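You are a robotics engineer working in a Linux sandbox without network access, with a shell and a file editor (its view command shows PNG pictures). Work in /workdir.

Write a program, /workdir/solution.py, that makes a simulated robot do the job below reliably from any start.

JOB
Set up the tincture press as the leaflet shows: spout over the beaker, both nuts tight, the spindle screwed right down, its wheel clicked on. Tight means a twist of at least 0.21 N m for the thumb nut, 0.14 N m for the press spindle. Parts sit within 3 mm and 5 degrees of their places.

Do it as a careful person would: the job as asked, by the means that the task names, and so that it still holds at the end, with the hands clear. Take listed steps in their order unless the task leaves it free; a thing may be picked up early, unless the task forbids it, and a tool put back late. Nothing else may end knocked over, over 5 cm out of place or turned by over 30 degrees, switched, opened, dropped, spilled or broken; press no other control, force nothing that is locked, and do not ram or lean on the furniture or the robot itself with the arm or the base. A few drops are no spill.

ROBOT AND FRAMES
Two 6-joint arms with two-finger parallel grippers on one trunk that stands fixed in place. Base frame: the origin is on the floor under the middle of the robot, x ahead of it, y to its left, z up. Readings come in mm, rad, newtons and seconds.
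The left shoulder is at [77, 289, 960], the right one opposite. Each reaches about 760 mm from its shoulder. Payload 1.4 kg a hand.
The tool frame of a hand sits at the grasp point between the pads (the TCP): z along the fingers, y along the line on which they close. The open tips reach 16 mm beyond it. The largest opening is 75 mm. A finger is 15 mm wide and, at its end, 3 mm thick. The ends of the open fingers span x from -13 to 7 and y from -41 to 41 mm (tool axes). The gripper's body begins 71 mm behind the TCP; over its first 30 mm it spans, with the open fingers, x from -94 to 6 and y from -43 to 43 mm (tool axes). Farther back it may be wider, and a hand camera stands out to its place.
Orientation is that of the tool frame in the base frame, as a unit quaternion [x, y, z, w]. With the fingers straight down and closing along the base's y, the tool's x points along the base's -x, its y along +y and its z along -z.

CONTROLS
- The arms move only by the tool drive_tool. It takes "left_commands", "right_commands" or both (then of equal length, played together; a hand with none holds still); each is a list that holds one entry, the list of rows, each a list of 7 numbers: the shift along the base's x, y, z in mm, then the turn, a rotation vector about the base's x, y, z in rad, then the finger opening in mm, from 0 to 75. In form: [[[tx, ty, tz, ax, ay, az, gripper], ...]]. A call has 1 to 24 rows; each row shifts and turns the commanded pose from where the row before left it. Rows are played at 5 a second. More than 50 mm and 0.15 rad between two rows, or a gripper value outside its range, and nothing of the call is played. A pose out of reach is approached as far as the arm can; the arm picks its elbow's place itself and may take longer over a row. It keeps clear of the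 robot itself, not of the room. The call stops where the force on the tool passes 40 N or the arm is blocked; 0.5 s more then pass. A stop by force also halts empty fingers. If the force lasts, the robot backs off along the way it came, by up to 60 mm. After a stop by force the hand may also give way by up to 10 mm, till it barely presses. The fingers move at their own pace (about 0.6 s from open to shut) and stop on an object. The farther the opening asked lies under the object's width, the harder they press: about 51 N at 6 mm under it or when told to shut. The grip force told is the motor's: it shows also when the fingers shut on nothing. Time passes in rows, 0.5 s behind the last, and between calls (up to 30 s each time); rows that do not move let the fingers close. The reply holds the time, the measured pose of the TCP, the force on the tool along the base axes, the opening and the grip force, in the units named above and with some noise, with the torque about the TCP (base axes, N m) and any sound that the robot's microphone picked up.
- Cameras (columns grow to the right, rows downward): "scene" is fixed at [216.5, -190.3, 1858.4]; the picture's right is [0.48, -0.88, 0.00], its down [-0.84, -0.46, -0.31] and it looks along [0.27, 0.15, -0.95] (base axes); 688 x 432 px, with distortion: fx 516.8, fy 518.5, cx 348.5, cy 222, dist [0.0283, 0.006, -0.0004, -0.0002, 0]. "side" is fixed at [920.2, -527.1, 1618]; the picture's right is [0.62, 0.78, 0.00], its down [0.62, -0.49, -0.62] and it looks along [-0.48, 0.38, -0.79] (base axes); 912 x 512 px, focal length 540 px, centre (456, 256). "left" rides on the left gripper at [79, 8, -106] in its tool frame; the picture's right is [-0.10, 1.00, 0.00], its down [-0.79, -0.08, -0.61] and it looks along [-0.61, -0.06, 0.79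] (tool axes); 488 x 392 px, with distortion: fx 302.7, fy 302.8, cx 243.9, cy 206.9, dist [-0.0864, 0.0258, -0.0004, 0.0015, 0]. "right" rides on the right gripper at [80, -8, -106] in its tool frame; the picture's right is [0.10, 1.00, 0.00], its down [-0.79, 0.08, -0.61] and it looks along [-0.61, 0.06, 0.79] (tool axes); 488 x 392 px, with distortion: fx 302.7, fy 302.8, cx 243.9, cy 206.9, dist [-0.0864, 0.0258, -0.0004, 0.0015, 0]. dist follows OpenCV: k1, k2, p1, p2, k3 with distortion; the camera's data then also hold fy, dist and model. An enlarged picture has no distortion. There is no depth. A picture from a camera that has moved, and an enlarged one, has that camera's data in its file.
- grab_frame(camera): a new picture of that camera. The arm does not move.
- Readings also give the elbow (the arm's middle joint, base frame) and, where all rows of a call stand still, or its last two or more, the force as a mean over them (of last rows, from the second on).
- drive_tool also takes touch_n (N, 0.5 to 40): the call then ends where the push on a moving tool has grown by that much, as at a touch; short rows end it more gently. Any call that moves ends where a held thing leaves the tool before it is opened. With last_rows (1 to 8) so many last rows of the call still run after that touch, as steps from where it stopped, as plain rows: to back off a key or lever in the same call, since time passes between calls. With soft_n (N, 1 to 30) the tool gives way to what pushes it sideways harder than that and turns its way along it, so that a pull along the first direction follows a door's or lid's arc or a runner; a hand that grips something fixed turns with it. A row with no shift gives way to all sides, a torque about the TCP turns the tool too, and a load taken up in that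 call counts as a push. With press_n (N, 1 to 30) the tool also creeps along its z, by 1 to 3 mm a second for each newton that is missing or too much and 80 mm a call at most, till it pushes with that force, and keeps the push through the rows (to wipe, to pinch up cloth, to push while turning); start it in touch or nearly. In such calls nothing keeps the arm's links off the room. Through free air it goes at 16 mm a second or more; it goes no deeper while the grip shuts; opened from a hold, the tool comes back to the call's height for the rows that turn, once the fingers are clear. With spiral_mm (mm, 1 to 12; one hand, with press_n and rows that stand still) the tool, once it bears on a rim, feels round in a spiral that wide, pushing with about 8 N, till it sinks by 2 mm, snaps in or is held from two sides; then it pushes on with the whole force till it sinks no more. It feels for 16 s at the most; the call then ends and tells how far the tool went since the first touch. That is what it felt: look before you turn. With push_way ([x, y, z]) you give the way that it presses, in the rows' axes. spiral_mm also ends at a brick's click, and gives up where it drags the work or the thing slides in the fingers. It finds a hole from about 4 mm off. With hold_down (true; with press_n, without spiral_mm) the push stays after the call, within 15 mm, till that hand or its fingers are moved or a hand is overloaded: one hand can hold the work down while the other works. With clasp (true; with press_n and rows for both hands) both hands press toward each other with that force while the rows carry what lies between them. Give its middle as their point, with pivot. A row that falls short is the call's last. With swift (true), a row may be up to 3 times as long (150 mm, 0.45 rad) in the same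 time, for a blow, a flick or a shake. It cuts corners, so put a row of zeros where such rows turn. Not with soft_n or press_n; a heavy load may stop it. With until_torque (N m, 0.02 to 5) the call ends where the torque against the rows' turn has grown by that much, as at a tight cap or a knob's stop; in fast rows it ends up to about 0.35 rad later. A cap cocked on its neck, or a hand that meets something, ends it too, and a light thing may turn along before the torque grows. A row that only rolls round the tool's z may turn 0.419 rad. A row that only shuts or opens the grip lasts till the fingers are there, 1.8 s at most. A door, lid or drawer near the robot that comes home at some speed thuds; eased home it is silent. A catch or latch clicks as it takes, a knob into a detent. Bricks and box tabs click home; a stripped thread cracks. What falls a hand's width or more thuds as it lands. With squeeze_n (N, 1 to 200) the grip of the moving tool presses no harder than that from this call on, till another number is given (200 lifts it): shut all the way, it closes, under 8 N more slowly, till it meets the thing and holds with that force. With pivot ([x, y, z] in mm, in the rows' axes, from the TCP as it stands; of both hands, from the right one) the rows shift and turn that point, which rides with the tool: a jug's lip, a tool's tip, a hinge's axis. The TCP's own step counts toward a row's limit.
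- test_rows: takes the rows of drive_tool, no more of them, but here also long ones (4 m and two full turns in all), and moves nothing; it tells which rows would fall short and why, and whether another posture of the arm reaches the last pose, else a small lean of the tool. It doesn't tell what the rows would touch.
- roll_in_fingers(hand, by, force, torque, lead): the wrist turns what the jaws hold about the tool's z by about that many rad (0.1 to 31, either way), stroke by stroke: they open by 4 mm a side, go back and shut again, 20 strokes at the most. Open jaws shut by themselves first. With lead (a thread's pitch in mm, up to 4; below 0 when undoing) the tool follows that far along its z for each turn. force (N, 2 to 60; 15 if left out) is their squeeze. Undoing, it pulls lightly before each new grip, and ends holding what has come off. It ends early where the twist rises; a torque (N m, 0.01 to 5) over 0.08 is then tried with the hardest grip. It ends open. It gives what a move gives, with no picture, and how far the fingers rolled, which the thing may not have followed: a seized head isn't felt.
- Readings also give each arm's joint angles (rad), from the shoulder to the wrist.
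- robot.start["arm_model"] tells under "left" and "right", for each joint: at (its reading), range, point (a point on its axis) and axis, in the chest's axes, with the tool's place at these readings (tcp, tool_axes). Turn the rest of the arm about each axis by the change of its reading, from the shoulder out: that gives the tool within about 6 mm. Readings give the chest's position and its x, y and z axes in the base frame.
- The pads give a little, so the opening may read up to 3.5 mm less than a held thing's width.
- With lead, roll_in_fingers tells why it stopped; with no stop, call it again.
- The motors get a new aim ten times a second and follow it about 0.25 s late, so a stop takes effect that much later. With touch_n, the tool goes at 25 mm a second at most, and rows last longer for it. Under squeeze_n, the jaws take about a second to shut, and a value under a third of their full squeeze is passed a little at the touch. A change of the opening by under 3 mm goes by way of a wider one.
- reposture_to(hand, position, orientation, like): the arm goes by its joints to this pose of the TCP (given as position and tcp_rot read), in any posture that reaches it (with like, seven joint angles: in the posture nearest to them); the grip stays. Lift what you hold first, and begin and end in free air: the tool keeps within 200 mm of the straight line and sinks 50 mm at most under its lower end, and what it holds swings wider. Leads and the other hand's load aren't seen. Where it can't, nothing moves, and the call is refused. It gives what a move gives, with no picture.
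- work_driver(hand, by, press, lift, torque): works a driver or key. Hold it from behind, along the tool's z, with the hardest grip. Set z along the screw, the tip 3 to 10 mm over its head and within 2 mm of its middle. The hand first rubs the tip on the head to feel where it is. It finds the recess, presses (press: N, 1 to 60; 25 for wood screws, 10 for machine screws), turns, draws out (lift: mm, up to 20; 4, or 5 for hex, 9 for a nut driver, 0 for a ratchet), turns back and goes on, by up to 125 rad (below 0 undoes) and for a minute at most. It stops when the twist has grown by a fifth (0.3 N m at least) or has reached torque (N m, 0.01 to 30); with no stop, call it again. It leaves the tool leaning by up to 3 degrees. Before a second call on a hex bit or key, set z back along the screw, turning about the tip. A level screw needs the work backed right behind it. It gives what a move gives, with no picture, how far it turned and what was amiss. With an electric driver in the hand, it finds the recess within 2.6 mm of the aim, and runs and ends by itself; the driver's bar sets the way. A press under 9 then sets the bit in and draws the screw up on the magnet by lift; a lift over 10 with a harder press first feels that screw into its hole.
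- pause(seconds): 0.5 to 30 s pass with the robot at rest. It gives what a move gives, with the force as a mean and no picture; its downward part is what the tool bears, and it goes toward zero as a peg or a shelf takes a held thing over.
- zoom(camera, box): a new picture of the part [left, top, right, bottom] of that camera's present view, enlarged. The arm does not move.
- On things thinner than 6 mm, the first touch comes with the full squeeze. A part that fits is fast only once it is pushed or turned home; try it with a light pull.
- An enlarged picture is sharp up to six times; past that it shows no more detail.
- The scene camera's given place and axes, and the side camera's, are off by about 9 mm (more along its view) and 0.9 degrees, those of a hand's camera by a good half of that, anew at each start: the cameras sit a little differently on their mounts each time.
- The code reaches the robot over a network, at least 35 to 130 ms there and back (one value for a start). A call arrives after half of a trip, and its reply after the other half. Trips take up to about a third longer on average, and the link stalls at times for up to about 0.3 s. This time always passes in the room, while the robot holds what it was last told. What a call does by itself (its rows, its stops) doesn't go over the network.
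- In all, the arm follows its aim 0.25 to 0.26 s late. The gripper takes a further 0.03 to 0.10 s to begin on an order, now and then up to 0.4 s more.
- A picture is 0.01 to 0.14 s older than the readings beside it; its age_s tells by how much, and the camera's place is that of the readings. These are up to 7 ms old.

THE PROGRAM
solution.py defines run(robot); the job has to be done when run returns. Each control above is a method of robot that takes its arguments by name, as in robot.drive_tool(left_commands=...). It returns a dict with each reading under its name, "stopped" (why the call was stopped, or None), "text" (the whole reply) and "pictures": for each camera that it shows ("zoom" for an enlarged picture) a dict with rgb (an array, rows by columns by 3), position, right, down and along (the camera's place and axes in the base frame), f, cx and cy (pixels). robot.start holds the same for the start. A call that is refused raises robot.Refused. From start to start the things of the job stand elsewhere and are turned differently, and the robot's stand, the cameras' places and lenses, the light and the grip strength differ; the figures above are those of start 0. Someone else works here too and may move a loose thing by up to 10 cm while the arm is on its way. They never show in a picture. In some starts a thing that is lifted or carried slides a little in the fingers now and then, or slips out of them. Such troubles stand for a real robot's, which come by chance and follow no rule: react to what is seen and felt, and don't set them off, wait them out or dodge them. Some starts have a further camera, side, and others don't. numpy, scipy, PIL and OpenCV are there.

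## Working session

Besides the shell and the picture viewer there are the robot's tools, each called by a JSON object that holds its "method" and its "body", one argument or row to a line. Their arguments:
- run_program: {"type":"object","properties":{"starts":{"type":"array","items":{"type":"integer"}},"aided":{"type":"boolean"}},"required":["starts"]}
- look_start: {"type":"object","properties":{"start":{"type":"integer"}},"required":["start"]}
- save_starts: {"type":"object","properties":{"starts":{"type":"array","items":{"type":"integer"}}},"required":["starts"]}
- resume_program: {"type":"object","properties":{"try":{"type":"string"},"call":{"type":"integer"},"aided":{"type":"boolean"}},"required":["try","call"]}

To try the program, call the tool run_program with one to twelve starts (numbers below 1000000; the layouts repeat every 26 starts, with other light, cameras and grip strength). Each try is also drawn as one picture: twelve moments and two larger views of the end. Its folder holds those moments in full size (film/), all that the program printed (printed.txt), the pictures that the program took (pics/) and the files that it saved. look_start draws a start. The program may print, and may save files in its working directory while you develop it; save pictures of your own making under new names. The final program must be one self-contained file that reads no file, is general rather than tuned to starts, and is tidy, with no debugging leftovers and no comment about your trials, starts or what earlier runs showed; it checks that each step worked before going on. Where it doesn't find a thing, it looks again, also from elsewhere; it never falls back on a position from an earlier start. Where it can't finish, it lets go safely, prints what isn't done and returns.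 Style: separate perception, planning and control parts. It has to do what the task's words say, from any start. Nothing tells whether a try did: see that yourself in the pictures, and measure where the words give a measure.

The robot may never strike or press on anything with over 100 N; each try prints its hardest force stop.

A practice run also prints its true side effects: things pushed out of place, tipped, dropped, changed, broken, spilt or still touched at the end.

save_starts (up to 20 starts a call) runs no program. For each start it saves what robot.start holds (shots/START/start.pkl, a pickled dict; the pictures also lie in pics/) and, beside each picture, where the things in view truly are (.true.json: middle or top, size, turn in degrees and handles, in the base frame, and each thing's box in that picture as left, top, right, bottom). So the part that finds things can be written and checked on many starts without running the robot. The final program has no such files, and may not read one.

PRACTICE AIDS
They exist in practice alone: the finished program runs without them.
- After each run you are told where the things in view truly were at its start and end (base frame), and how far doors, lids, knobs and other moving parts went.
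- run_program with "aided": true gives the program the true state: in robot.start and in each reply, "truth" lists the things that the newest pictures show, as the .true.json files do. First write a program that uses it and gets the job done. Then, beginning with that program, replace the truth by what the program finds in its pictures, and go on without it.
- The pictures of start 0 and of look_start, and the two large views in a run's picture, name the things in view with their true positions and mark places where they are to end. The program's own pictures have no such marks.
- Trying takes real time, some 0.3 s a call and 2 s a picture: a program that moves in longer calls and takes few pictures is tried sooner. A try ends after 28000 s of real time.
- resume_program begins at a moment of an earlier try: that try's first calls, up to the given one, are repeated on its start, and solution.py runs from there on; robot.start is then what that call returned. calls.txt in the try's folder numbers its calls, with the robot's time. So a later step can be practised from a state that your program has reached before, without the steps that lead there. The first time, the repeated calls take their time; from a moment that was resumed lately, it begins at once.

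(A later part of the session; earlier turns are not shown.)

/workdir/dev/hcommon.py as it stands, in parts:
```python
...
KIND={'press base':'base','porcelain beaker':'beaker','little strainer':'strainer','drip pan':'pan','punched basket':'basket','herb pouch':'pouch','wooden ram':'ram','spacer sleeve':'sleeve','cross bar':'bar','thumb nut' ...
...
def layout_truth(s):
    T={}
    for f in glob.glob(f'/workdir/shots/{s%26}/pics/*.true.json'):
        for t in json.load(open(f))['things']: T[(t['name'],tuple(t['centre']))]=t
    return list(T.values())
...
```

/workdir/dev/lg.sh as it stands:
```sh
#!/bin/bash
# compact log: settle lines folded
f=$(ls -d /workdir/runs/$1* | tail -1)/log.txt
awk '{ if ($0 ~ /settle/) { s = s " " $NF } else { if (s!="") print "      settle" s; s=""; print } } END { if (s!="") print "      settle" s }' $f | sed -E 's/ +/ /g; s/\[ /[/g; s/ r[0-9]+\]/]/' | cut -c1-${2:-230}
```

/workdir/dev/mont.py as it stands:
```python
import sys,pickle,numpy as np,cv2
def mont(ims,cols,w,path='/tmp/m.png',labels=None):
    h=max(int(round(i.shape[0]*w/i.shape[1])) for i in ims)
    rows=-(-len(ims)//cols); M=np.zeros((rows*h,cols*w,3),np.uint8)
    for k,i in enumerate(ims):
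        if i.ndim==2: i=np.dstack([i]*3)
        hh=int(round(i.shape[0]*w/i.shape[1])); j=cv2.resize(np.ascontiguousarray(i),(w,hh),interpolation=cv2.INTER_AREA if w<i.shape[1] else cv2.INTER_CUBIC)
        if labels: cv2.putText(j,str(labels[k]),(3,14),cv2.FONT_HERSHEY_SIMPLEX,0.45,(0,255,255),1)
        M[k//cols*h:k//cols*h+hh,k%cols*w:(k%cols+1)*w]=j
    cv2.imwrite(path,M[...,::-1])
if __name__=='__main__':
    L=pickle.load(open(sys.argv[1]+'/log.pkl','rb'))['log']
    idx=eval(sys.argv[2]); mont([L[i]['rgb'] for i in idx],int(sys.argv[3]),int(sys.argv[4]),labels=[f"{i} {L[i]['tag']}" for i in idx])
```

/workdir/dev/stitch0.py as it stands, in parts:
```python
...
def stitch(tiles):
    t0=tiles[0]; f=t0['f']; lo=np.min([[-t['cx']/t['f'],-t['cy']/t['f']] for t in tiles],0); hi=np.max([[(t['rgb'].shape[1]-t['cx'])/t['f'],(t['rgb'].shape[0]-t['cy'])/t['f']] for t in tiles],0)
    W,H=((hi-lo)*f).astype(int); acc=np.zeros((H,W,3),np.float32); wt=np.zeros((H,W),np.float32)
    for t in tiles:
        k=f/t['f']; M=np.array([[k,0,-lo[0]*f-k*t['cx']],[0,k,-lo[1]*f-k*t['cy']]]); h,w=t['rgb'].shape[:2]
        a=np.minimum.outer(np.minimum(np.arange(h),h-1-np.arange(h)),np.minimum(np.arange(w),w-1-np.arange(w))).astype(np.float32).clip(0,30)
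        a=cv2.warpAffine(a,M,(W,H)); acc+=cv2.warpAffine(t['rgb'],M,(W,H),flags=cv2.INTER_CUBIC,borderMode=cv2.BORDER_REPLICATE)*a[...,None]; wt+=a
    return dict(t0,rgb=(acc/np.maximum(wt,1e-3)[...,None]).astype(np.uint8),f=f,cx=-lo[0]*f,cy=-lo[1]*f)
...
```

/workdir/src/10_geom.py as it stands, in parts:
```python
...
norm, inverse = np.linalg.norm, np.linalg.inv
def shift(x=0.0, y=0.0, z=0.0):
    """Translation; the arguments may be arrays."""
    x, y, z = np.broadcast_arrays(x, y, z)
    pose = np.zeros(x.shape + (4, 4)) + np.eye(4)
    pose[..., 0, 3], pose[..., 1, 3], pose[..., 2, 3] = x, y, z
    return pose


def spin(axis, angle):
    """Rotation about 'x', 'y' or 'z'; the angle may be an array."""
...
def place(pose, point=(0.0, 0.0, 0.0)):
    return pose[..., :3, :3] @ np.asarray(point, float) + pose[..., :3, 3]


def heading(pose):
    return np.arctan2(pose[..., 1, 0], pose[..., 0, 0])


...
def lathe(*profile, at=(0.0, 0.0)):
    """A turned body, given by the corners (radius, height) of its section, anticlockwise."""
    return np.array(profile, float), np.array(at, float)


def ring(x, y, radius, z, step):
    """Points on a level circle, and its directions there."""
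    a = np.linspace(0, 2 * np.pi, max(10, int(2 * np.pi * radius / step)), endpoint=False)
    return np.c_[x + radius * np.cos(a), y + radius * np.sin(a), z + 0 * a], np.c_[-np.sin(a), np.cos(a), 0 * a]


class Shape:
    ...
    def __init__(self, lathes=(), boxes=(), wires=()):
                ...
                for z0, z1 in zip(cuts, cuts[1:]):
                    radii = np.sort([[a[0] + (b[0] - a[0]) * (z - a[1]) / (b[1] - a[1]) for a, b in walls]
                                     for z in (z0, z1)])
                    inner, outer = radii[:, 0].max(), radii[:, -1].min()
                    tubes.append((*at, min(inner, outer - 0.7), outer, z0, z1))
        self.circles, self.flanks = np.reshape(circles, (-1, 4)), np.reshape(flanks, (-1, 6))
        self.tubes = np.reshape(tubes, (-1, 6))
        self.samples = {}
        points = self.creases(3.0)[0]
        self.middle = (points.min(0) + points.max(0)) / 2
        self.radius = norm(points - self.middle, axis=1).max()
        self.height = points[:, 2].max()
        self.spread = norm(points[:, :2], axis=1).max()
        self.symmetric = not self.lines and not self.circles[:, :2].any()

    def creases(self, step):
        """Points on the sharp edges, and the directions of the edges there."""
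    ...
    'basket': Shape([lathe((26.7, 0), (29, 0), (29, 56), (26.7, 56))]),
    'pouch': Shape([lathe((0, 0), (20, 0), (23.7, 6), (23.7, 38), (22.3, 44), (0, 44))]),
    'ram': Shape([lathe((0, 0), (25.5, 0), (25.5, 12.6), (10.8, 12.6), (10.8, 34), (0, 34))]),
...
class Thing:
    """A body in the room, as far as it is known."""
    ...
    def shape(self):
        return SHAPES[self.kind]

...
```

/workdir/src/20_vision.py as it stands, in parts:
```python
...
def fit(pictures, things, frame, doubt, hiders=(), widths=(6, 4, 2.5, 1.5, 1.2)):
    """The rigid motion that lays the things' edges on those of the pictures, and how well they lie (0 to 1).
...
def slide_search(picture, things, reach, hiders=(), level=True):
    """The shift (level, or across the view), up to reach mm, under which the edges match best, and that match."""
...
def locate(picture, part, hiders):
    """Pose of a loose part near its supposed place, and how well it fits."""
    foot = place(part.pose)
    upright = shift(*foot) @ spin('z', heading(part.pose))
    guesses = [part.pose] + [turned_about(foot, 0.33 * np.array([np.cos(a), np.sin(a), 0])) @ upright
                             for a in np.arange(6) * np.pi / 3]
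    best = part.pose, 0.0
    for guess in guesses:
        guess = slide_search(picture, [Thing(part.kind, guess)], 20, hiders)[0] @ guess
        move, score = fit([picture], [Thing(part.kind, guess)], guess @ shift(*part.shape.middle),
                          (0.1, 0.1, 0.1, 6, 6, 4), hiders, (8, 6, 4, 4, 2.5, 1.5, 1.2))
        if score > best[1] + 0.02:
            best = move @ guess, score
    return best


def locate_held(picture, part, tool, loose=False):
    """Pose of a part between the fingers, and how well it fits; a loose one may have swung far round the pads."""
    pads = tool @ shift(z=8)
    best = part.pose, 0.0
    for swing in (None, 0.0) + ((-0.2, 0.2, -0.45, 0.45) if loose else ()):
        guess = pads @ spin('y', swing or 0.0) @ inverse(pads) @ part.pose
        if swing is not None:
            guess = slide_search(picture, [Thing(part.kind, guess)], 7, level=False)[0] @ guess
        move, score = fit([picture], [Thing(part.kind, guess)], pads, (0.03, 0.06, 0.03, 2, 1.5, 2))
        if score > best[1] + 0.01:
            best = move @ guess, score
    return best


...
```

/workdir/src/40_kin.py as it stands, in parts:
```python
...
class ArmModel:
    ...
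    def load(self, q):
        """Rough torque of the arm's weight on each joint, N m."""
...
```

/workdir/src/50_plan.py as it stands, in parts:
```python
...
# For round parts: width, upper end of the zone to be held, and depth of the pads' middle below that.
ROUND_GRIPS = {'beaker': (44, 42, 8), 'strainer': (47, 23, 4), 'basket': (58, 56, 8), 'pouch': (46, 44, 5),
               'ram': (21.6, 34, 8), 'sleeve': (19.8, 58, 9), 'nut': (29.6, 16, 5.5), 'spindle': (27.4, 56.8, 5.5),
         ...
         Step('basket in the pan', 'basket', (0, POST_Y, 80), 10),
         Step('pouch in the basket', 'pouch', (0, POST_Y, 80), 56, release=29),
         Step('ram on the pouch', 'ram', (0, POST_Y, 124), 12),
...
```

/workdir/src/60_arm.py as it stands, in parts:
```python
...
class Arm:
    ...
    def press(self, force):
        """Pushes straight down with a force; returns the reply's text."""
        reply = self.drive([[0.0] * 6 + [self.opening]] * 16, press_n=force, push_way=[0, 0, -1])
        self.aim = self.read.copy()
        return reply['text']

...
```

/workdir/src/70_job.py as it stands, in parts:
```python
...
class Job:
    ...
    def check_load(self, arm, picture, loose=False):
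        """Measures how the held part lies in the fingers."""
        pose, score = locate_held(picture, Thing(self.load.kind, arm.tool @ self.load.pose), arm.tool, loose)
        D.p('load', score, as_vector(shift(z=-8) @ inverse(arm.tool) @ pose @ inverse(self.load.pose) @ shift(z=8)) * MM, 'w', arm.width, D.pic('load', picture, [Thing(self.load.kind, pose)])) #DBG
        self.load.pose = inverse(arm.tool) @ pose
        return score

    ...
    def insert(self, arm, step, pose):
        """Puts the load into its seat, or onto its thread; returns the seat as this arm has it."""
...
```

View /tmp/m.png

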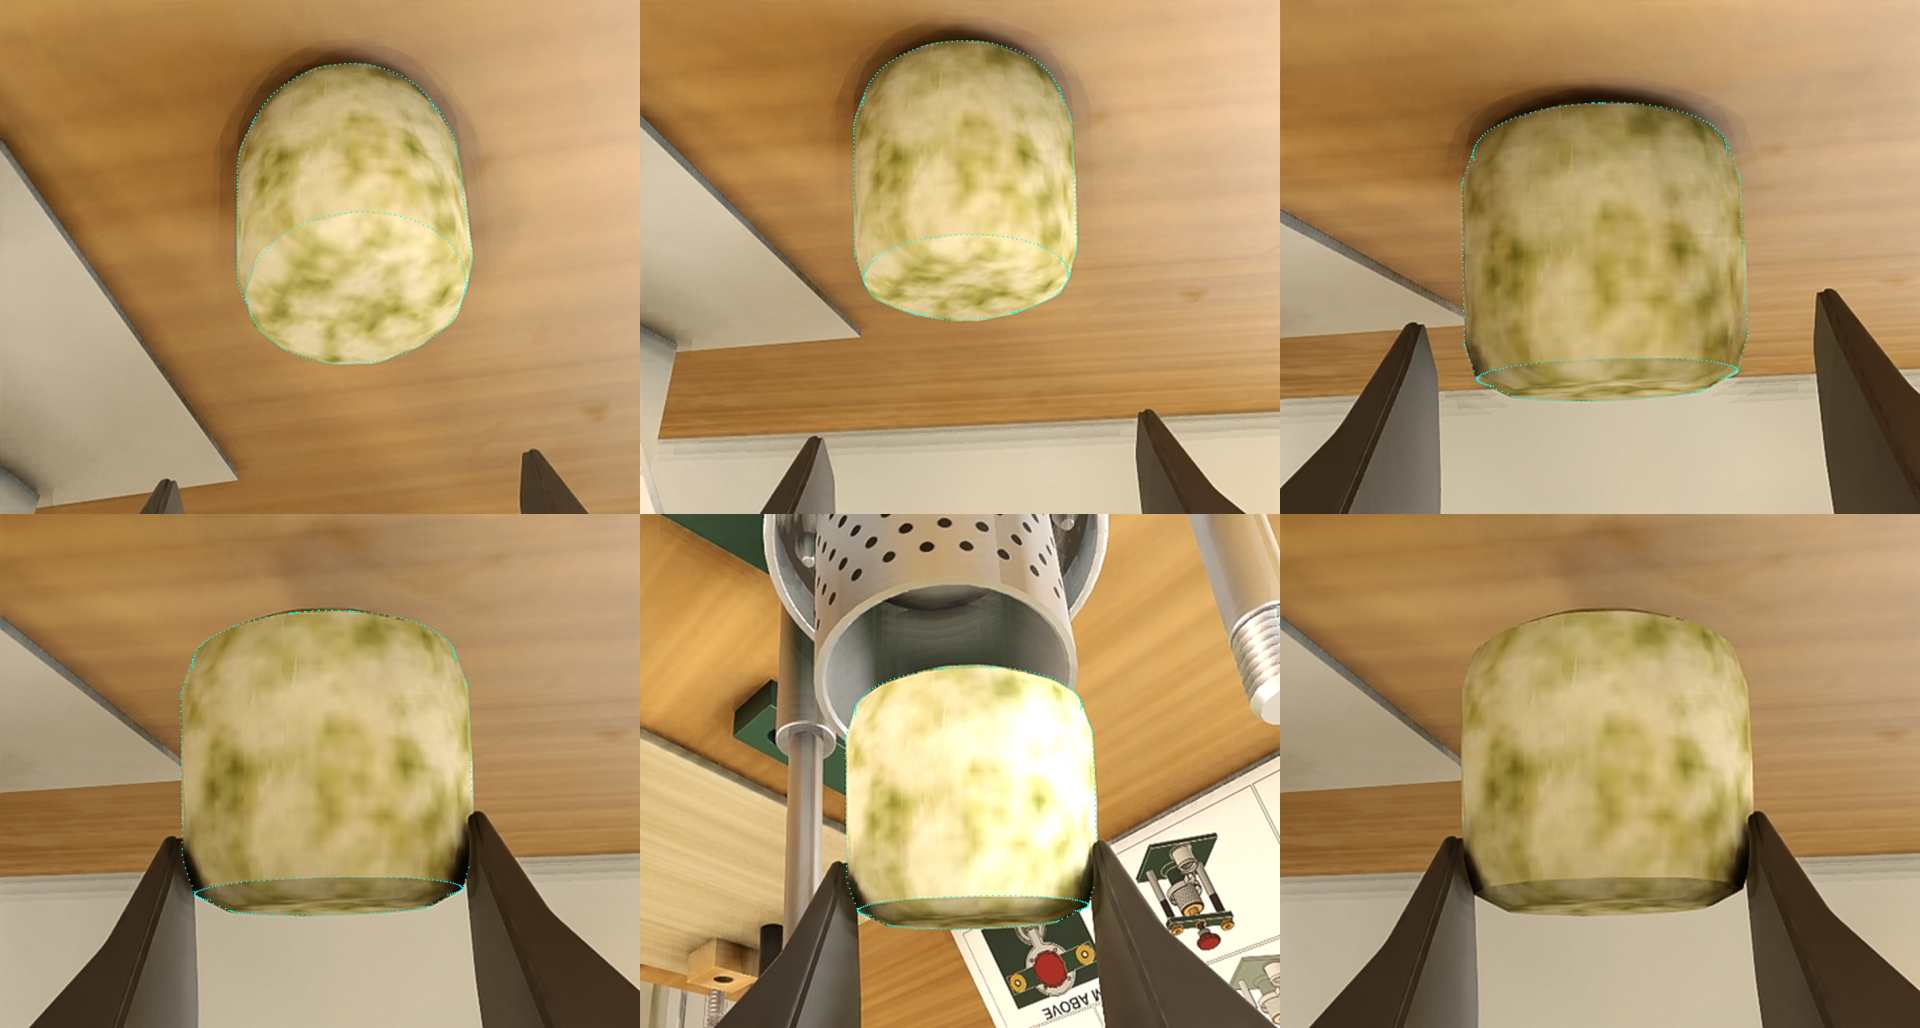

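```bash
cd /workdir; python3 - <<'E'
s=open('src/10_geom.py').read()
s=s.replace("lathe((0, 0), (20, 0), (23.7, 6), (23.7, 38), (22.3, 44), (0, 44))","lathe((0, 0), (17, 0), (22.1, 2.4), (24.1, 8.5), (24.1, 35.5), (22.1, 41.6), (17, 44), (0, 44))")
s=s.replace("        points = self.creases(3.0)[0]\n","        points = np.vstack([self.creases(3.0)[0]] + [ring(*circle, 3.0)[0] for circle, _ in self.bends])\n")
open('src/10_geom.py','w').write(s)
s=open('src/20_vision.py').read()
s=s.replace("""    best = part.pose, 0.0
    for guess in guesses:
        guess = slide_search(picture, [Thing(part.kind, guess)], 20, hiders)[0] @ guess
        move, score = fit([picture], [Thing(part.kind, guess)], guess @ shift(*part.shape.middle),
                          (0.1, 0.1, 0.1, 6, 6, 4), hiders, (8, 6, 4, 4, 2.5, 1.5, 1.2))
        if score > best[1] + 0.02:
""","""    best = part.pose, 0.0
    for guess in guesses:
        guess = slide_search(picture, [Thing(part.kind, guess)], 20, hiders)[0] @ guess
        move, score = fit([picture], [Thing(part.kind, guess)], guess @ shift(*part.shape.middle),
                          (0.05, 0.05, 0.1, 6, 6, 4), hiders, (8, 6, 4, 4, 2.5, 1.5, 1.2))
        if score > best[1] + 0.06:
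""")
s=s.replace("def locate_held(picture, part, tool, loose=False):","def locate_held(picture, part, tool, hiders=(), loose=False):")
s=s.replace("""7, level=False)[0] @ guess
        move, score = fit([picture], [Thing(part.kind, guess)], pads, (0.03, 0.06, 0.03, 2, 1.5, 2))
        if score > best[1] + 0.01:""","""7, hiders, level=False)[0] @ guess
        move, score = fit([picture], [Thing(part.kind, guess)], pads, (0.03, 0.06, 0.03, 2, 1.5, 2), hiders)
        if score > best[1] + (0.08 if swing else 0.01):""")
open('src/20_vision.py','w').write(s)
s=open('src/70_job.py').read()
s=s.replace("arm.tool @ self.load.pose), arm.tool, loose)","arm.tool @ self.load.pose), arm.tool, self.press[1:], loose)")
open('src/70_job.py','w').write(s)
s=open('src/50_plan.py').read()
s=s.replace("'pouch': (46, 44, 5)","'pouch': (47, 44, 7)").replace("56, release=29","56, release=31")
open('src/50_plan.py','w').write(s)
E
python3 dev/build.py dev/hcommon.py dev/h5.py
```

```text
1617 lines
```

{"method": "run_program", "body": {
  "starts": [1,53,79],
  "aided": true
}}

```text
start 1: the program ran to its end; ended at 152 s after 76 calls; force stops 0; side effects: none; picture: runs/023_start1/film.png
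truly, at the start (base frame, mm): press base middle [314.0, 43.0, 834.0], turned -83.0 degrees; porcelain beaker middle [360.0, 198.0, 769.0], turned -25.0 degrees; little strainer middle [293.0, -99.0, 751.0], turned -165.0 degrees; drip pan middle [497.0, 83.0, 751.0], turned -68.0 degrees; punched basket middle [300.0, 411.0, 776.0], turned -38.0 degrees; herb pouch middle [661.0, 271.0, 762.0], turned 147.0 degrees; wooden ram middle [440.0, 228.0, 765.0], turned -147.0 degrees; spacer sleeve middle [525.0, -300.0, 777.0], turned 72.0 degrees; spacer sleeve middle [454.0, -437.0, 769.0], turned 147.0 degrees; cross bar middle [468.0, -112.0, 750.0], turned -2.0 degrees; thumb nut middle [266.0, -217.0, 756.0], turned -41.0 degrees; thumb nut middle [368.0, -283.0, 756.0], turned 99.0 degrees; press spindle middle [547.0, -416.0, 781.0], turned 165.0 degrees; hand wheel middle [257.0, -351.0, 760.0], turned -80.0 degrees; screw parts board middle [411.0, -290.0, 756.0], turned -91.0 degrees; basket parts board middle [421.0, 321.0, 752.0], turned -90.0 degrees
truly, at the end (base frame, mm): press base middle [314.0, 43.0, 834.0], turned -83.0 degrees; porcelain beaker middle [275.0, 38.0, 775.0], turned -128.0 degrees; little strainer middle [288.0, -81.0, 751.0], turned -163.0 degrees; drip pan middle [497.0, 83.0, 751.0], turned -68.0 degrees; punched basket middle [300.0, 411.0, 776.0], turned -38.0 degrees; herb pouch middle [661.0, 271.0, 762.0], turned 147.0 degrees; wooden ram middle [440.0, 228.0, 765.0], turned -147.0 degrees; spacer sleeve middle [525.0, -300.0, 777.0], turned 72.0 degrees; spacer sleeve middle [454.0, -437.0, 769.0], turned 147.0 degrees; cross bar middle [468.0, -112.0, 750.0], turned -2.0 degrees; thumb nut middle [266.0, -217.0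, 756.0], turned -41.0 degrees; thumb nut middle [368.0, -283.0, 756.0], turned 99.0 degrees; press spindle middle [547.0, -416.0, 781.0], turned 165.0 degrees; hand wheel middle [257.0, -351.0, 760.0], turned -80.0 degrees; screw parts board middle [411.0, -290.0, 756.0], turned -91.0 degrees; basket parts board middle [421.0, 321.0, 752.0], turned -90.0 degrees
76 152.1 196.11332750320435 {'drive_tool': 47, 'zoom': 29}

start 53: the program ran to its end; ended at 139 s after 73 calls; force stops 0; side effects: none; picture: runs/023_start53/film.png
truly, at the start (base frame, mm): press base middle [314.0, 43.0, 834.0], turned -83.0 degrees; porcelain beaker middle [360.0, 198.0, 769.0], turned -25.0 degrees; little strainer middle [293.0, -99.0, 751.0], turned -165.0 degrees; drip pan middle [497.0, 83.0, 751.0], turned -68.0 degrees; punched basket middle [300.0, 411.0, 776.0], turned -38.0 degrees; herb pouch middle [661.0, 271.0, 762.0], turned 147.0 degrees; wooden ram middle [440.0, 228.0, 765.0], turned -147.0 degrees; spacer sleeve middle [525.0, -300.0, 777.0], turned 72.0 degrees; spacer sleeve middle [454.0, -437.0, 769.0], turned 147.0 degrees; cross bar middle [468.0, -112.0, 750.0], turned -2.0 degrees; thumb nut middle [266.0, -217.0, 756.0], turned -41.0 degrees; thumb nut middle [368.0, -283.0, 756.0], turned 99.0 degrees; press spindle middle [547.0, -416.0, 781.0], turned 165.0 degrees; hand wheel middle [257.0, -351.0, 760.0], turned -80.0 degrees; screw parts board middle [411.0, -290.0, 756.0], turned -91.0 degrees; basket parts board middle [421.0, 321.0, 752.0], turned -90.0 degrees
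truly, at the end (base frame, mm): press base middle [314.0, 43.0, 834.0], turned -83.0 degrees; porcelain beaker middle [275.0, 39.0, 775.0], turned -128.0 degrees; little strainer middle [342.0, -119.0, 751.0], turned -165.0 degrees; drip pan middle [497.0, 83.0, 751.0], turned -68.0 degrees; punched basket middle [300.0, 411.0, 776.0], turned -38.0 degrees; herb pouch middle [661.0, 271.0, 762.0], turned 147.0 degrees; wooden ram middle [440.0, 228.0, 765.0], turned -147.0 degrees; spacer sleeve middle [525.0, -300.0, 777.0], turned 72.0 degrees; spacer sleeve middle [454.0, -437.0, 769.0], turned 147.0 degrees; cross bar middle [468.0, -112.0, 750.0], turned -2.0 degrees; thumb nut middle [266.0, -217.0, 756.0], turned -41.0 degrees; thumb nut middle [368.0, -283.0, 756.0], turned 99.0 degrees; press spindle middle [547.0, -416.0, 781.0], turned 165.0 degrees; hand wheel middle [257.0, -351.0, 760.0], turned -80.0 degrees; screw parts board middle [411.0, -290.0, 756.0], turned -91.0 degrees; tincture press leaflet middle [721.0, -8.0, 873.0], turned -87.0 degrees
73 139.0 188.95137119293213 {'drive_tool': 46, 'zoom': 27}

start 79: the program ran to its end; ended at 45 s after 19 calls; force stops 0; side effects: none; picture: runs/023_start79/film.png
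truly, at the start (base frame, mm): press base middle [314.0, 43.0, 834.0], turned -83.0 degrees; porcelain beaker middle [360.0, 198.0, 769.0], turned -25.0 degrees; little strainer middle [293.0, -99.0, 751.0], turned -165.0 degrees; drip pan middle [497.0, 83.0, 751.0], turned -68.0 degrees; punched basket middle [300.0, 412.0, 776.0], turned -38.0 degrees; herb pouch middle [661.0, 271.0, 762.0], turned 147.0 degrees; wooden ram middle [440.0, 228.0, 765.0], turned -147.0 degrees; spacer sleeve middle [525.0, -300.0, 777.0], turned 72.0 degrees; spacer sleeve middle [454.0, -437.0, 769.0], turned 147.0 degrees; cross bar middle [468.0, -112.0, 750.0], turned -2.0 degrees; thumb nut middle [266.0, -217.0, 756.0], turned -41.0 degrees; thumb nut middle [368.0, -282.0, 756.0], turned 99.0 degrees; press spindle middle [547.0, -416.0, 781.0], turned 165.0 degrees; hand wheel middle [257.0, -351.0, 760.0], turned -80.0 degrees; basket parts board middle [421.0, 321.0, 752.0], turned -90.0 degrees; screw parts board middle [411.0, -290.0, 756.0], turned -91.0 degrees
truly, at the end (base frame, mm): press base middle [314.0, 43.0, 834.0], turned -83.0 degrees; porcelain beaker middle [360.0, 198.0, 769.0], turned -25.0 degrees; little strainer middle [293.0, -99.0, 751.0], turned -165.0 degrees; drip pan middle [497.0, 83.0, 751.0], turned -68.0 degrees; punched basket middle [300.0, 412.0, 776.0], turned -38.0 degrees; herb pouch middle [661.0, 271.0, 762.0], turned 147.0 degrees; wooden ram middle [440.0, 228.0, 765.0], turned -147.0 degrees; spacer sleeve middle [525.0, -300.0, 777.0], turned 72.0 degrees; spacer sleeve middle [454.0, -437.0, 769.0], turned 147.0 degrees; cross bar middle [468.0, -112.0, 750.0], turned -2.0 degrees; thumb nut middle [266.0, -217.0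, 756.0], turned -41.0 degrees; thumb nut middle [368.0, -282.0, 756.0], turned 99.0 degrees; press spindle middle [547.0, -416.0, 781.0], turned 165.0 degrees; hand wheel middle [257.0, -351.0, 760.0], turned -80.0 degrees; screw parts board middle [411.0, -290.0, 756.0], turned -91.0 degrees
19 44.6 51.90481996536255 {'drive_tool': 11, 'zoom': 8}
```

```bash
cd /workdir; for s in 1 53 79; do dev/lg.sh 023_start$s 220 | tail -16; echo; done
```

```text
 File "solution.py", line 1513, in do
 self.travel(arm, arm.model.joints(shift(z=step.entry + HOVER) @ pose @ hold))
 ~~~~~~~~~~~^^^^^^^^^^^^^^^^^^^^^^^^^^^^^^^^^^^^^^^^^^^^^^^^^^^^^^^^^^^^^^^^^^
 File "solution.py", line 1252, in travel
 arm.follow(path, 32.0 if self.load else 45.0)
 ~~~~~~~~~~^^^^^^^^^^^^^^^^^^^^^^^^^^^^^^^^^^^
 File "solution.py", line 1088, in follow
 self.run(self.steps(waypoints, pace))
 ~~~~~~~~^^^^^^^^^^^^^^^^^^^^^^^^^^^^^
 File "solution.py", line 1098, in run
 return self.command(aims, **options)
 ~~~~~~~~~~~~^^^^^^^^^^^^^^^^^
 File "solution.py", line 1118, in command
 raise Setback(f'the {self.side} arm was stopped: {trouble}')
<run_path>.Setback: the left arm was stopped: stopped in row 7 (left hand): the held thing left the tool; the commanded pose is now the measured one


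[71 t137] CHECKPOINT beaker 71
[71 t137] take strainer left cost 1.65 tilt 0.00 open 65 back [0. 0. 45.]
[73 t139] inspect strainer 0.15 shift [21.9 -23.5 -1.1] at [307. -127.5 738.9] lean 18.89 #24
[73 t139] Traceback (most recent call last):
 File "solution.py", line 1615, in run
 job.do(step); part=job.press[-1]; side_look(job,part.middle,'set '+step.kind); D.p('TRUE',true_of(job,step.kind,part.middle),'want',part.middle); D.save(job,step.kind)
 ~~~~~~^^^^^^
 File "solution.py", line 1507, in do
 arm = self.fetch(part, step)
 File "solution.py", line 1497, in fetch
 return self.take(direct[1], part, direct[2])
 ~~~~~~~~~^^^^^^^^^^^^^^^^^^^^^^^^^^^^
 File "solution.py", line 1336, in take
 raise Setback(f'the {part.kind} is not where it was')
<run_path>.Setback: the strainer is not where it was


 File "solution.py", line 1311, in calibrate_arm
 self.travel(arm, view, margin=40)
 ~~~~~~~~~~~^^^^^^^^^^^^^^^^^^^^^^
 File "solution.py", line 1252, in travel
 arm.follow(path, 32.0 if self.load else 45.0)
 ~~~~~~~~~~^^^^^^^^^^^^^^^^^^^^^^^^^^^^^^^^^^^
 File "solution.py", line 1088, in follow
 self.run(self.steps(waypoints, pace))
 ~~~~~~~~^^^^^^^^^^^^^^^^^^^^^^^^^^^^^
 File "solution.py", line 1098, in run
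 return self.command(aims, **options)
 ~~~~~~~~~~~~^^^^^^^^^^^^^^^^^
 File "solution.py", line 1118, in command
 raise Setback(f'the {self.side} arm was stopped: {trouble}')
<run_path>.Setback: the right arm was stopped: a pose was out of reach
```

```bash
cd /workdir; dev/lg.sh 023_start1 220 | sed -n '/take strainer/,/Traceback/p'; tail -5 runs/023_start1/calls.txt | cut -c1-400; echo; dev/lg.sh 023_start79 200 | head -12;  tail -2 runs/023_start79/calls.txt | cut -c1-600; ls runs/023_start79
```

```text
[67 t139] take strainer left cost 1.65 tilt 0.00 open 65 back [0. 0. 45.]
[69 t141] inspect strainer 0.71 shift [-0.9 3.6 -1. ] at [283.6 -100.5 739. ] lean 1.10 #24
[71 t144] load 0.62 [1. -2.9 -0. -0.9 0.4 0.2] w 65.10 #25
 settle 1.05 0.50
[73 t148] width 45.00 47
[75 t150] load 0.60 [1.5 -4.5 0.1 -0.5 0. -0.6] w 45.00 #26
[75 t150] bring 5.03 0.00
[76 t152] STOP drive_tool stopped in row 7 (left hand): the held thing left the tool; the commanded pose is now the measured one
[76 t152] Traceback (most recent call last):
72 145.9 s drive_tool
73 148.1 s drive_tool
74 149.5 s drive_tool
75 149.6 s zoom
76 152.1 s drive_tool

[5 t7] mount right 0.95 [-5.8 -4.9 3.2 3.1 4.4 1.6]
[7 t11] sight right 0.72 [6.1 43. -50.7 -10.2 7.5 5.3] #0
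[9 t16] sight right 0.71 [-1.3 7.2 -4.3 -1. -1.8 3. ] #1
[11 t21] sight right 0.72 [16.9 28.2 -6.4 -8.8 3.9 4.5] #2
[14 t30] sight right 0.74 [-4.6 1.2 2.6 2.1 -0.2 0.9] #3
[16 t34] sight right 0.68 [-6. 3. 2.4 -0.2 -2.4 -0. ] #4
[18 t39] sight right 0.70 [0.5 2.5 -1.6 -0.9 -0.2 1. ] #5
[19 t45] Traceback (most recent call last):
 File "solution.py", line 1611, in run
 for s in ('right','left'): job.calibrate_arm(s)
 ~~~~~~~~~~~~~~~~~^^^
 File "solution.py", line 1311, in calibrate_arm
18 38.9 s zoom
19 44.6 s drive_tool
calls.txt
film
film.png
log.txt
pics
pics.pkl
printed.txt
solution.py
start.pkl
```

```bash
cd /workdir; cat dev/stitch0.py; python3 - <<'E'
import pickle
L=pickle.load(open('/workdir/runs/012_start2/log.pkl','rb'))
print(type(L),len(L))
for e in L:
    print({k:(type(v).__name__ if not isinstance(v,(str,int,float)) else v) for k,v in e.items()} if isinstance(e,dict) else e[0])
    
E
```

```text
import sys,glob; sys.path.insert(0,'/workdir/dev')
from vis0 import *; from mont import *; from lib0 import *
def stitch(tiles):
    t0=tiles[0]; f=t0['f']; lo=np.min([[-t['cx']/t['f'],-t['cy']/t['f']] for t in tiles],0); hi=np.max([[(t['rgb'].shape[1]-t['cx'])/t['f'],(t['rgb'].shape[0]-t['cy'])/t['f']] for t in tiles],0)
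    W,H=((hi-lo)*f).astype(int); acc=np.zeros((H,W,3),np.float32); wt=np.zeros((H,W),np.float32)
    for t in tiles:
        k=f/t['f']; M=np.array([[k,0,-lo[0]*f-k*t['cx']],[0,k,-lo[1]*f-k*t['cy']]]); h,w=t['rgb'].shape[:2]
        a=np.minimum.outer(np.minimum(np.arange(h),h-1-np.arange(h)),np.minimum(np.arange(w),w-1-np.arange(w))).astype(np.float32).clip(0,30)
        a=cv2.warpAffine(a,M,(W,H)); acc+=cv2.warpAffine(t['rgb'],M,(W,H),flags=cv2.INTER_CUBIC,borderMode=cv2.BORDER_REPLICATE)*a[...,None]; wt+=a
    return dict(t0,rgb=(acc/np.maximum(wt,1e-3)[...,None]).astype(np.uint8),f=f,cx=-lo[0]*f,cy=-lo[1]*f)
if __name__=='__main__':
    ims=[]
    for s in (4,9,10,13):
        L=pickle.load(open(f'/workdir/runs/012_start{s}/log.pkl','rb'))['log']; d=stitch([l for l in L if l['tag']=='tile']); c=Cam(d)
        y,x=np.meshgrid(np.arange(800,-100,-1.) if s==10 else np.arange(600,-600,-1.3333),np.arange(800,-50,-1.) if s==10 else np.arange(850,170,-1.3333)); u=c.px(np.stack([x,y,0*x+745],-1)).astype(np.float32)
        ims.append(cv2.remap(d['rgb'],u[...,0],u[...,1],cv2.INTER_LINEAR)[:850 if s==10 else None])
    ims[2]=ims[2][:510*1]; mont(ims,2,760)
<class 'dict'> 2
l
s
```

```bash
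cd /workdir; python3 - <<'E'
import pickle,numpy as np
L=pickle.load(open('/workdir/runs/012_start2/log.pkl','rb'))
print(L.keys())
for e in L['log']:
    print({k:(getattr(v,'shape',type(v).__name__) if not isinstance(v,(str,int,float)) else v) for k,v in e.items()})
E
ls runs | grep 012; cat runs/012_start2/solution.py | tail -30
```

```text
dict_keys(['log', 'start'])
{'position': (3,), 'right': (3,), 'down': (3,), 'along': (3,), 'f': 589.5, 'cx': 244.4, 'cy': 152.8, 'age_s': 0.051, 'rgb': (392, 488, 3), 'cam': 'left', 'tag': 'finger', 'box': 'list', 'read': 'dict'}
{'position': (3,), 'right': (3,), 'down': (3,), 'along': (3,), 'f': 589.5, 'cx': 244.4, 'cy': 152.8, 'age_s': 0.019, 'rgb': (392, 488, 3), 'cam': 'left', 'tag': 'finger', 'box': 'list', 'read': 'dict'}
{'position': (3,), 'right': (3,), 'down': (3,), 'along': (3,), 'f': 589.5, 'cx': 244.4, 'cy': 152.8, 'age_s': 0.037, 'rgb': (392, 488, 3), 'cam': 'right', 'tag': 'finger', 'box': 'list', 'read': 'dict'}
{'position': (3,), 'right': (3,), 'down': (3,), 'along': (3,), 'f': 589.5, 'cx': 244.4, 'cy': 152.8, 'age_s': 0.039, 'rgb': (392, 488, 3), 'cam': 'right', 'tag': 'finger', 'box': 'list', 'read': 'dict'}
{'position': (3,), 'right': (3,), 'down': (3,), 'along': (3,), 'f': 505.5, 'cx': 348.5, 'cy': 222.0, 'fy': 507.1, 'dist': (5,), 'model': 'radial', 'age_s': 0.055, 'rgb': (432, 688, 3), 'cam': 'scene', 'tag': 'full', 'box': 'NoneType', 'read': 'dict', 'truth': 'list'}
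{'position': (3,), 'right': (3,), 'down': (3,), 'along': (3,), 'f': 1460.3, 'cx': 995.1, 'cy': 634.3, 'age_s': 0.036, 'rgb': (433, 688, 3), 'cam': 'scene', 'tag': 'tile', 'box': 'list', 'read': 'dict'}
{'position': (3,), 'right': (3,), 'down': (3,), 'along': (3,), 'f': 1452.4, 'cx': 356.6, 'cy': 633.9, 'age_s': 0.039, 'rgb': (433, 688, 3), 'cam': 'scene', 'tag': 'tile', 'box': 'list', 'read': 'dict'}
{'position': (3,), 'right': (3,), 'down': (3,), 'along': (3,), 'f': 1460.3, 'cx': -282.5, 'cy': 634.5, 'age_s': 0.033, 'rgb': (433, 688, 3), 'cam': 'scene', 'tag': 'tile', 'box': 'list', 'read': 'dict'}
{'position': (3,), 'right': (3,), 'down': (3,), 'along': (3,), 'f': 1457.9, 'cx': 995.2, 'cy': 235.0, 'age_s': 0.023, 'rgb': (433, 688, 3), 'cam': 'scene', 'tag': 'tile', 'box': 'list', 'read': 'dict'}
{'position': (3,), 'right': (3,), 'down': (3,), 'along': (3,), 'f': 1451.4, 'cx': 356.6, 'cy': 235.0, 'age_s': 0.049, 'rgb': (433, 688, 3), 'cam': 'scene', 'tag': 'tile', 'box': 'list', 'read': 'dict'}
{'position': (3,), 'right': (3,), 'down': (3,), 'along': (3,), 'f': 1457.1, 'cx': -282.2, 'cy': 235.1, 'age_s': 0.043, 'rgb': (433, 688, 3), 'cam': 'scene', 'tag': 'tile', 'box': 'list', 'read': 'dict'}
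{'position': (3,), 'right': (3,), 'down': (3,), 'along': (3,), 'f': 1458.7, 'cx': 994.9, 'cy': -167.5, 'age_s': 0.036, 'rgb': (433, 688, 3), 'cam': 'scene', 'tag': 'tile', 'box': 'list', 'read': 'dict'}
{'position': (3,), 'right': (3,), 'down': (3,), 'along': (3,), 'f': 1452.0, 'cx': 356.7, 'cy': -167.1, 'age_s': 0.023, 'rgb': (433, 688, 3), 'cam': 'scene', 'tag': 'tile', 'box': 'list', 'read': 'dict'}
{'position': (3,), 'right': (3,), 'down': (3,), 'along': (3,), 'f': 1458.7, 'cx': -282.1, 'cy': -167.7, 'age_s': 0.05, 'rgb': (433, 688, 3), 'cam': 'scene', 'tag': 'tile', 'box': 'list', 'read': 'dict'}
012_start10
012_start12
012_start13
012_start14
012_start2
012_start3
012_start4
012_start6
012_start8
012_start9
    n=int(max(1,np.ceil(np.abs(q1-q0).max()/.06))); rows=[]
    for i in range(1,n+1):
        p1,R1=fk(h,q0+(q1-q0)*i/n); rows.append([*map(float,p1-p0),*map(float,Rot.from_matrix(R1@R0.T).as_rotvec()),b.grip[h]]); p0,R0=p1,R1
    for i in range(0,n,24): r=b.call('drive_tool',**{h+'_commands':[rows[i:i+24]]},**k)
    q,Q=b.pose(h); print('jmove',h,np.round(p),'err',np.round(q-p,1),r['stopped'],r[h+'_contact_force'])
def grip(b,h,w,**k):
    b.grip[h]=w; r=b.call('drive_tool',**{h+'_commands':[[[0,0,0,0,0,0,w]]]},**k); print('grip',r[h+'_gripper_width'],r[h+'_finger_force']); return r
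GB.update({'t':11.8,'px':66.3,'py':31.3,'zs':103.8,'pn':21.9,'z2':60.5,'z3':69.3,'pz':74.9,'pi':24.9,'pb':69,'bi':23.3,'bo':26.9,'bz':17.5,'by':-39.3}); BASE=makebase(GB)
def camnow(b,h):
    c=dict(b.r.start['pictures'][h]); q,Q=b.pose(h); p0=np.array(b.r.start[h+'_position']); E=Q@Rot.from_quat(b.r.start[h+'_tcp_rot']).as_matrix().T
    c['position']=q+E@(c['position']-p0)
    for k in('right','down','along'): c[k]=E@c[k]
    return c
import io,contextlib
def run(robot):
  with contextlib.redirect_stdout(io.StringIO()):
    b=Bot(robot)
    for h in SG:
        s=SG[h]; az=-s*2.35; J=np.array([60,-300*s,0])
        jmove(b,h,J+Rz(-s*.3)@[250,0,1015],Rdown(-s*.3))
        for w in (75,40):
            grip(b,h,w); b.snap(h,[122,130,366,326],'finger')
        b.grip[h]=75
        jmove(b,h,J+Rz(az)@[200,0,1015],Rdown(az))
    H,W=robot.start['pictures']['scene']['rgb'].shape[:2]
    r=b.call('grab_frame',camera='scene'); b.snap('scene',None,'full'); b.log[-1]['truth']=r['truth']
    for i in range(3):
        for j in range(3):
            x,y=j*(W-240)/2,i*(H-151)/2; b.snap('scene',[x,y,x+240,y+151],'tile')
    b.save()
```

```bash
cd /workdir; cat > /tmp/t.py <<'E'
import sys; sys.path.insert(0,'/workdir/dev')
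from stitch0 import *
ims=[]
for s in (2,6,10,13):
    L=pickle.load(open(f'/workdir/runs/012_start{s}/log.pkl','rb'))['log']; d=stitch([l for l in L if l['tag']=='tile']); ims.append(d['rgb'])
mont(ims,2,980)
E
python3 /tmp/t.py
```

```text
(no output)
```

View /tmp/m.png

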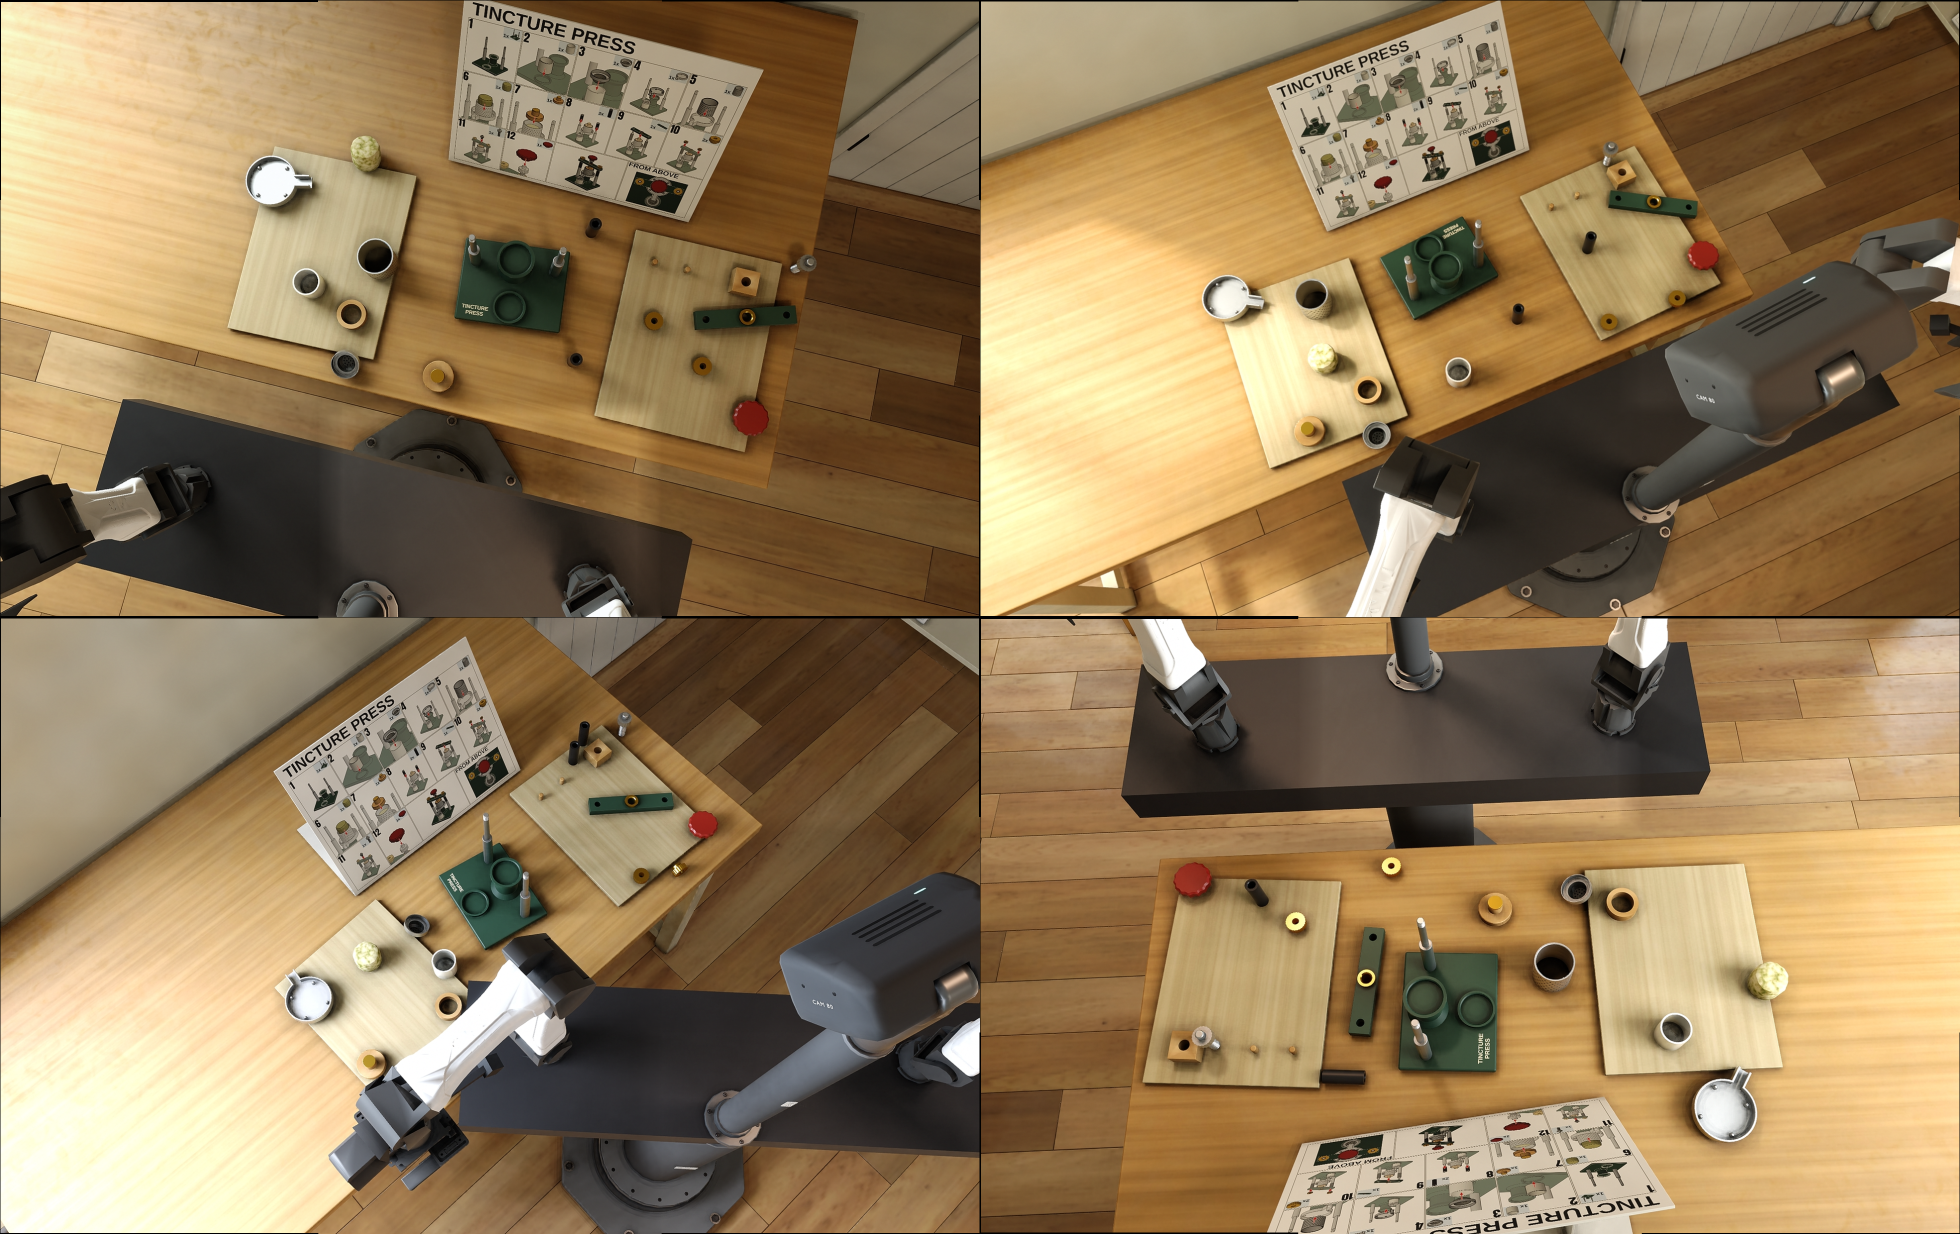

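```bash
cd /workdir; cat > /tmp/t.py <<'E'
exec(open('/workdir/dev/ld.py').read().split("if __name__")[0]); exec(open('/workdir/dev/hcommon.py').read())
for s in range(16):
    T=layout_truth(s); B=[t for t in T if 'board' in t['name']]; B.sort(key=lambda t:t['name'])
    st=pickle.load(open(f'/workdir/shots/{s}/start.pkl','rb'))
    BP=[shift(*b['centre'][:2])@spin('z',np.radians(b['yaw'])) for b in B]
    a,b=place(BP[0]),place(BP[1]); F=shift(*(a+b)/2)@spin('z',np.arctan2(*(b-a)[1::-1]))
    Lf=[t for t in T if 'leaflet' in t['name']]
    out=f"{s} n={len(T)} z0={st['left_position'][2]:.0f},{st['right_position'][2]:.0f} mid{place(F)[:2].round()} yaw{np.degrees(heading(F)):.0f} gap{norm(a-b):.0f} cam{np.round(st['pictures']['scene']['position'])} side{int('side' in st['pictures'])} "
    if Lf: out+=f"leaf{place(inverse(F),Lf[0]['centre'])[:2].round()} {Lf[0]['yaw']-np.degrees(heading(F)):.0f} "
    P_=np.array([place(inverse(F),t['centre'])[:2] for t in T if 'leaf' not in t['name']]); out+=f"ext{P_.min(0).round()}{P_.max(0).round()}"
    for t in T:
        if t['tilt']>2:
            ins=max(([125,160]-abs(place(inverse(p),t['centre'])[:2])).min() for p in BP)
            out+=f" | {KIND[t['name']]} {t['tilt']} in{ins:.0f}"
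    print(out)
E
python3 /tmp/t.py
```

```text
0 n=16 z0=978,1023 mid[454. -18.] yaw-88 gap654 cam[ 216. -190. 1858.] side1 ext[-434. -188.][471. 133.]
1 n=16 z0=1032,1023 mid[416.  16.] yaw-91 gap611 cam[ 756.   -7. 1786.] side1 ext[-394. -153.][452. 241.]
2 n=16 z0=977,1000 mid[466. -81.] yaw-90 gap628 cam[ 295. -110. 1930.] side1 ext[-412. -172.][462. 174.] | strainer 22 in-14 | pouch 18 in-13
3 n=16 z0=1000,979 mid[411.  76.] yaw-93 gap652 cam[ 574.  171. 2235.] side1 ext[-462. -174.][434. 333.] | strainer 25 in-13 | pan 18 in-6 | ram 12 in-18
4 n=16 z0=975,1013 mid[504. -36.] yaw-87 gap634 cam[ 223. -140. 1868.] side1 ext[-408. -158.][454. 177.] | pouch 14 in-18 | bar 4 in-27 | wheel 24 in-12
5 n=16 z0=978,1009 mid[556. -87.] yaw-88 gap616 cam[ 277.   38. 1897.] side1 ext[-482. -188.][466. 162.]
6 n=16 z0=1016,975 mid[404. 114.] yaw-91 gap605 cam[ -95.  313. 2169.] side1 ext[-395. -176.][424. 154.]
7 n=16 z0=976,977 mid[466. -76.] yaw-90 gap637 cam[ 217.   10. 1871.] side1 ext[-409. -180.][391. 197.]
8 n=16 z0=1008,977 mid[415.  60.] yaw-90 gap610 cam[ 567.  -30. 1871.] side1 ext[-474. -141.][463. 187.] | pan 11 in-27
9 n=16 z0=978,978 mid[408. -46.] yaw-89 gap646 cam[  12. -340. 2148.] side1 ext[-394. -156.][414. 180.] | basket 11 in-19 | nut 30 in-12Traceback (most recent call last):
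  File "/tmp/t.py", line 6, in <module>
    a,b=place(BP[0]),place(BP[1]); F=shift(*(a+b)/2)@spin('z',np.arctan2(*(b-a)[1::-1]))
                           ~~^^^
IndexError: list index out of range
```

```bash
cd /workdir; sed -i 's/for s in range(16):/for s in range(10,16):/; s/^    st=pickle/    if len(B)<2: B=[t for t in [l for l in pickle.load(open(f"\/workdir\/runs\/012_start{s}\/log.pkl","rb"))["log"] if l["tag"]=="full"][0]["truth"] if "board" in t["name"]]; B.sort(key=lambda t:t["name"])\n    st=pickle/' /tmp/t.py; python3 /tmp/t.py; python3 - <<'E'
import pickle
for s in (2,3,4,6,8,9,10,12,13,14):
    T=[l for l in pickle.load(open(f"/workdir/runs/012_start{s}/log.pkl","rb"))["log"] if l["tag"]=="full"][0]["truth"]
    print(s,len(T),[(t['centre'],t['yaw']) for t in T if 'leaf' in t['name']])
E
```

```text
2 14 []
3 14 []
4 14 []
6 14 []
8 14 []
9 14 []
10 14 []
12 14 []
13 14 []
14 14 []Traceback (most recent call last):
  File "/tmp/t.py", line 7, in <module>
    a,b=place(BP[0]),place(BP[1]); F=shift(*(a+b)/2)@spin('z',np.arctan2(*(b-a)[1::-1]))
                           ~~^^^
IndexError: list index out of range
```

```bash
cd /workdir; cat > /tmp/t.py <<'E'
exec(open('/workdir/dev/ld.py').read().split("if __name__")[0]); exec(open('/workdir/dev/hcommon.py').read())
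for s in range(10,16):
    T=layout_truth(s); st=pickle.load(open(f'/workdir/shots/{s}/start.pkl','rb'))
    print(s,len(T),st['left_position'][2],st['right_position'][2],np.round(st['pictures']['scene']['position']),'side' in st['pictures'],[(t['centre'][:2],t['yaw']) for t in T if 'board' in t['name']],[(KIND[t['name']],t['tilt']) for t in T if t['tilt']>2])
E
python3 /tmp/t.py
```

```text
10 16 1012.4 973.4 [-269.  337. 2211.] True [([153.0, 593.0], -42.0)] [('strainer', 25), ('basket', 13), ('nut', 90)]
11 16 977.6 1000.7 [ 639.  -88. 1897.] True [([415.0, 265.0], -90.0), ([415.0, -345.0], -90.0)] [('basket', 14)]
12 16 975.8 974.8 [ 228.  258. 1913.] True [([465.0, 315.0], -90.0), ([450.0, -288.0], -87.0)] [('beaker', 18)]
13 16 977.2 977.9 [ 762.   76. 1779.] True [([414.0, -264.0], -94.0), ([422.0, 376.0], -90.0)] [('strainer', 22), ('sleeve', 90)]
14 16 1026.2 1009.4 [ 340.  -33. 1864.] True [([410.0, 389.0], -87.0), ([400.0, -256.0], -95.0)] [('beaker', 23), ('bar', 12)]
15 16 977.0 977.5 [ 201.  347. 1831.] True [([465.0, 315.0], -90.0), ([465.0, -295.0], -90.0)] [('ram', 14), ('nut', 6)]
```

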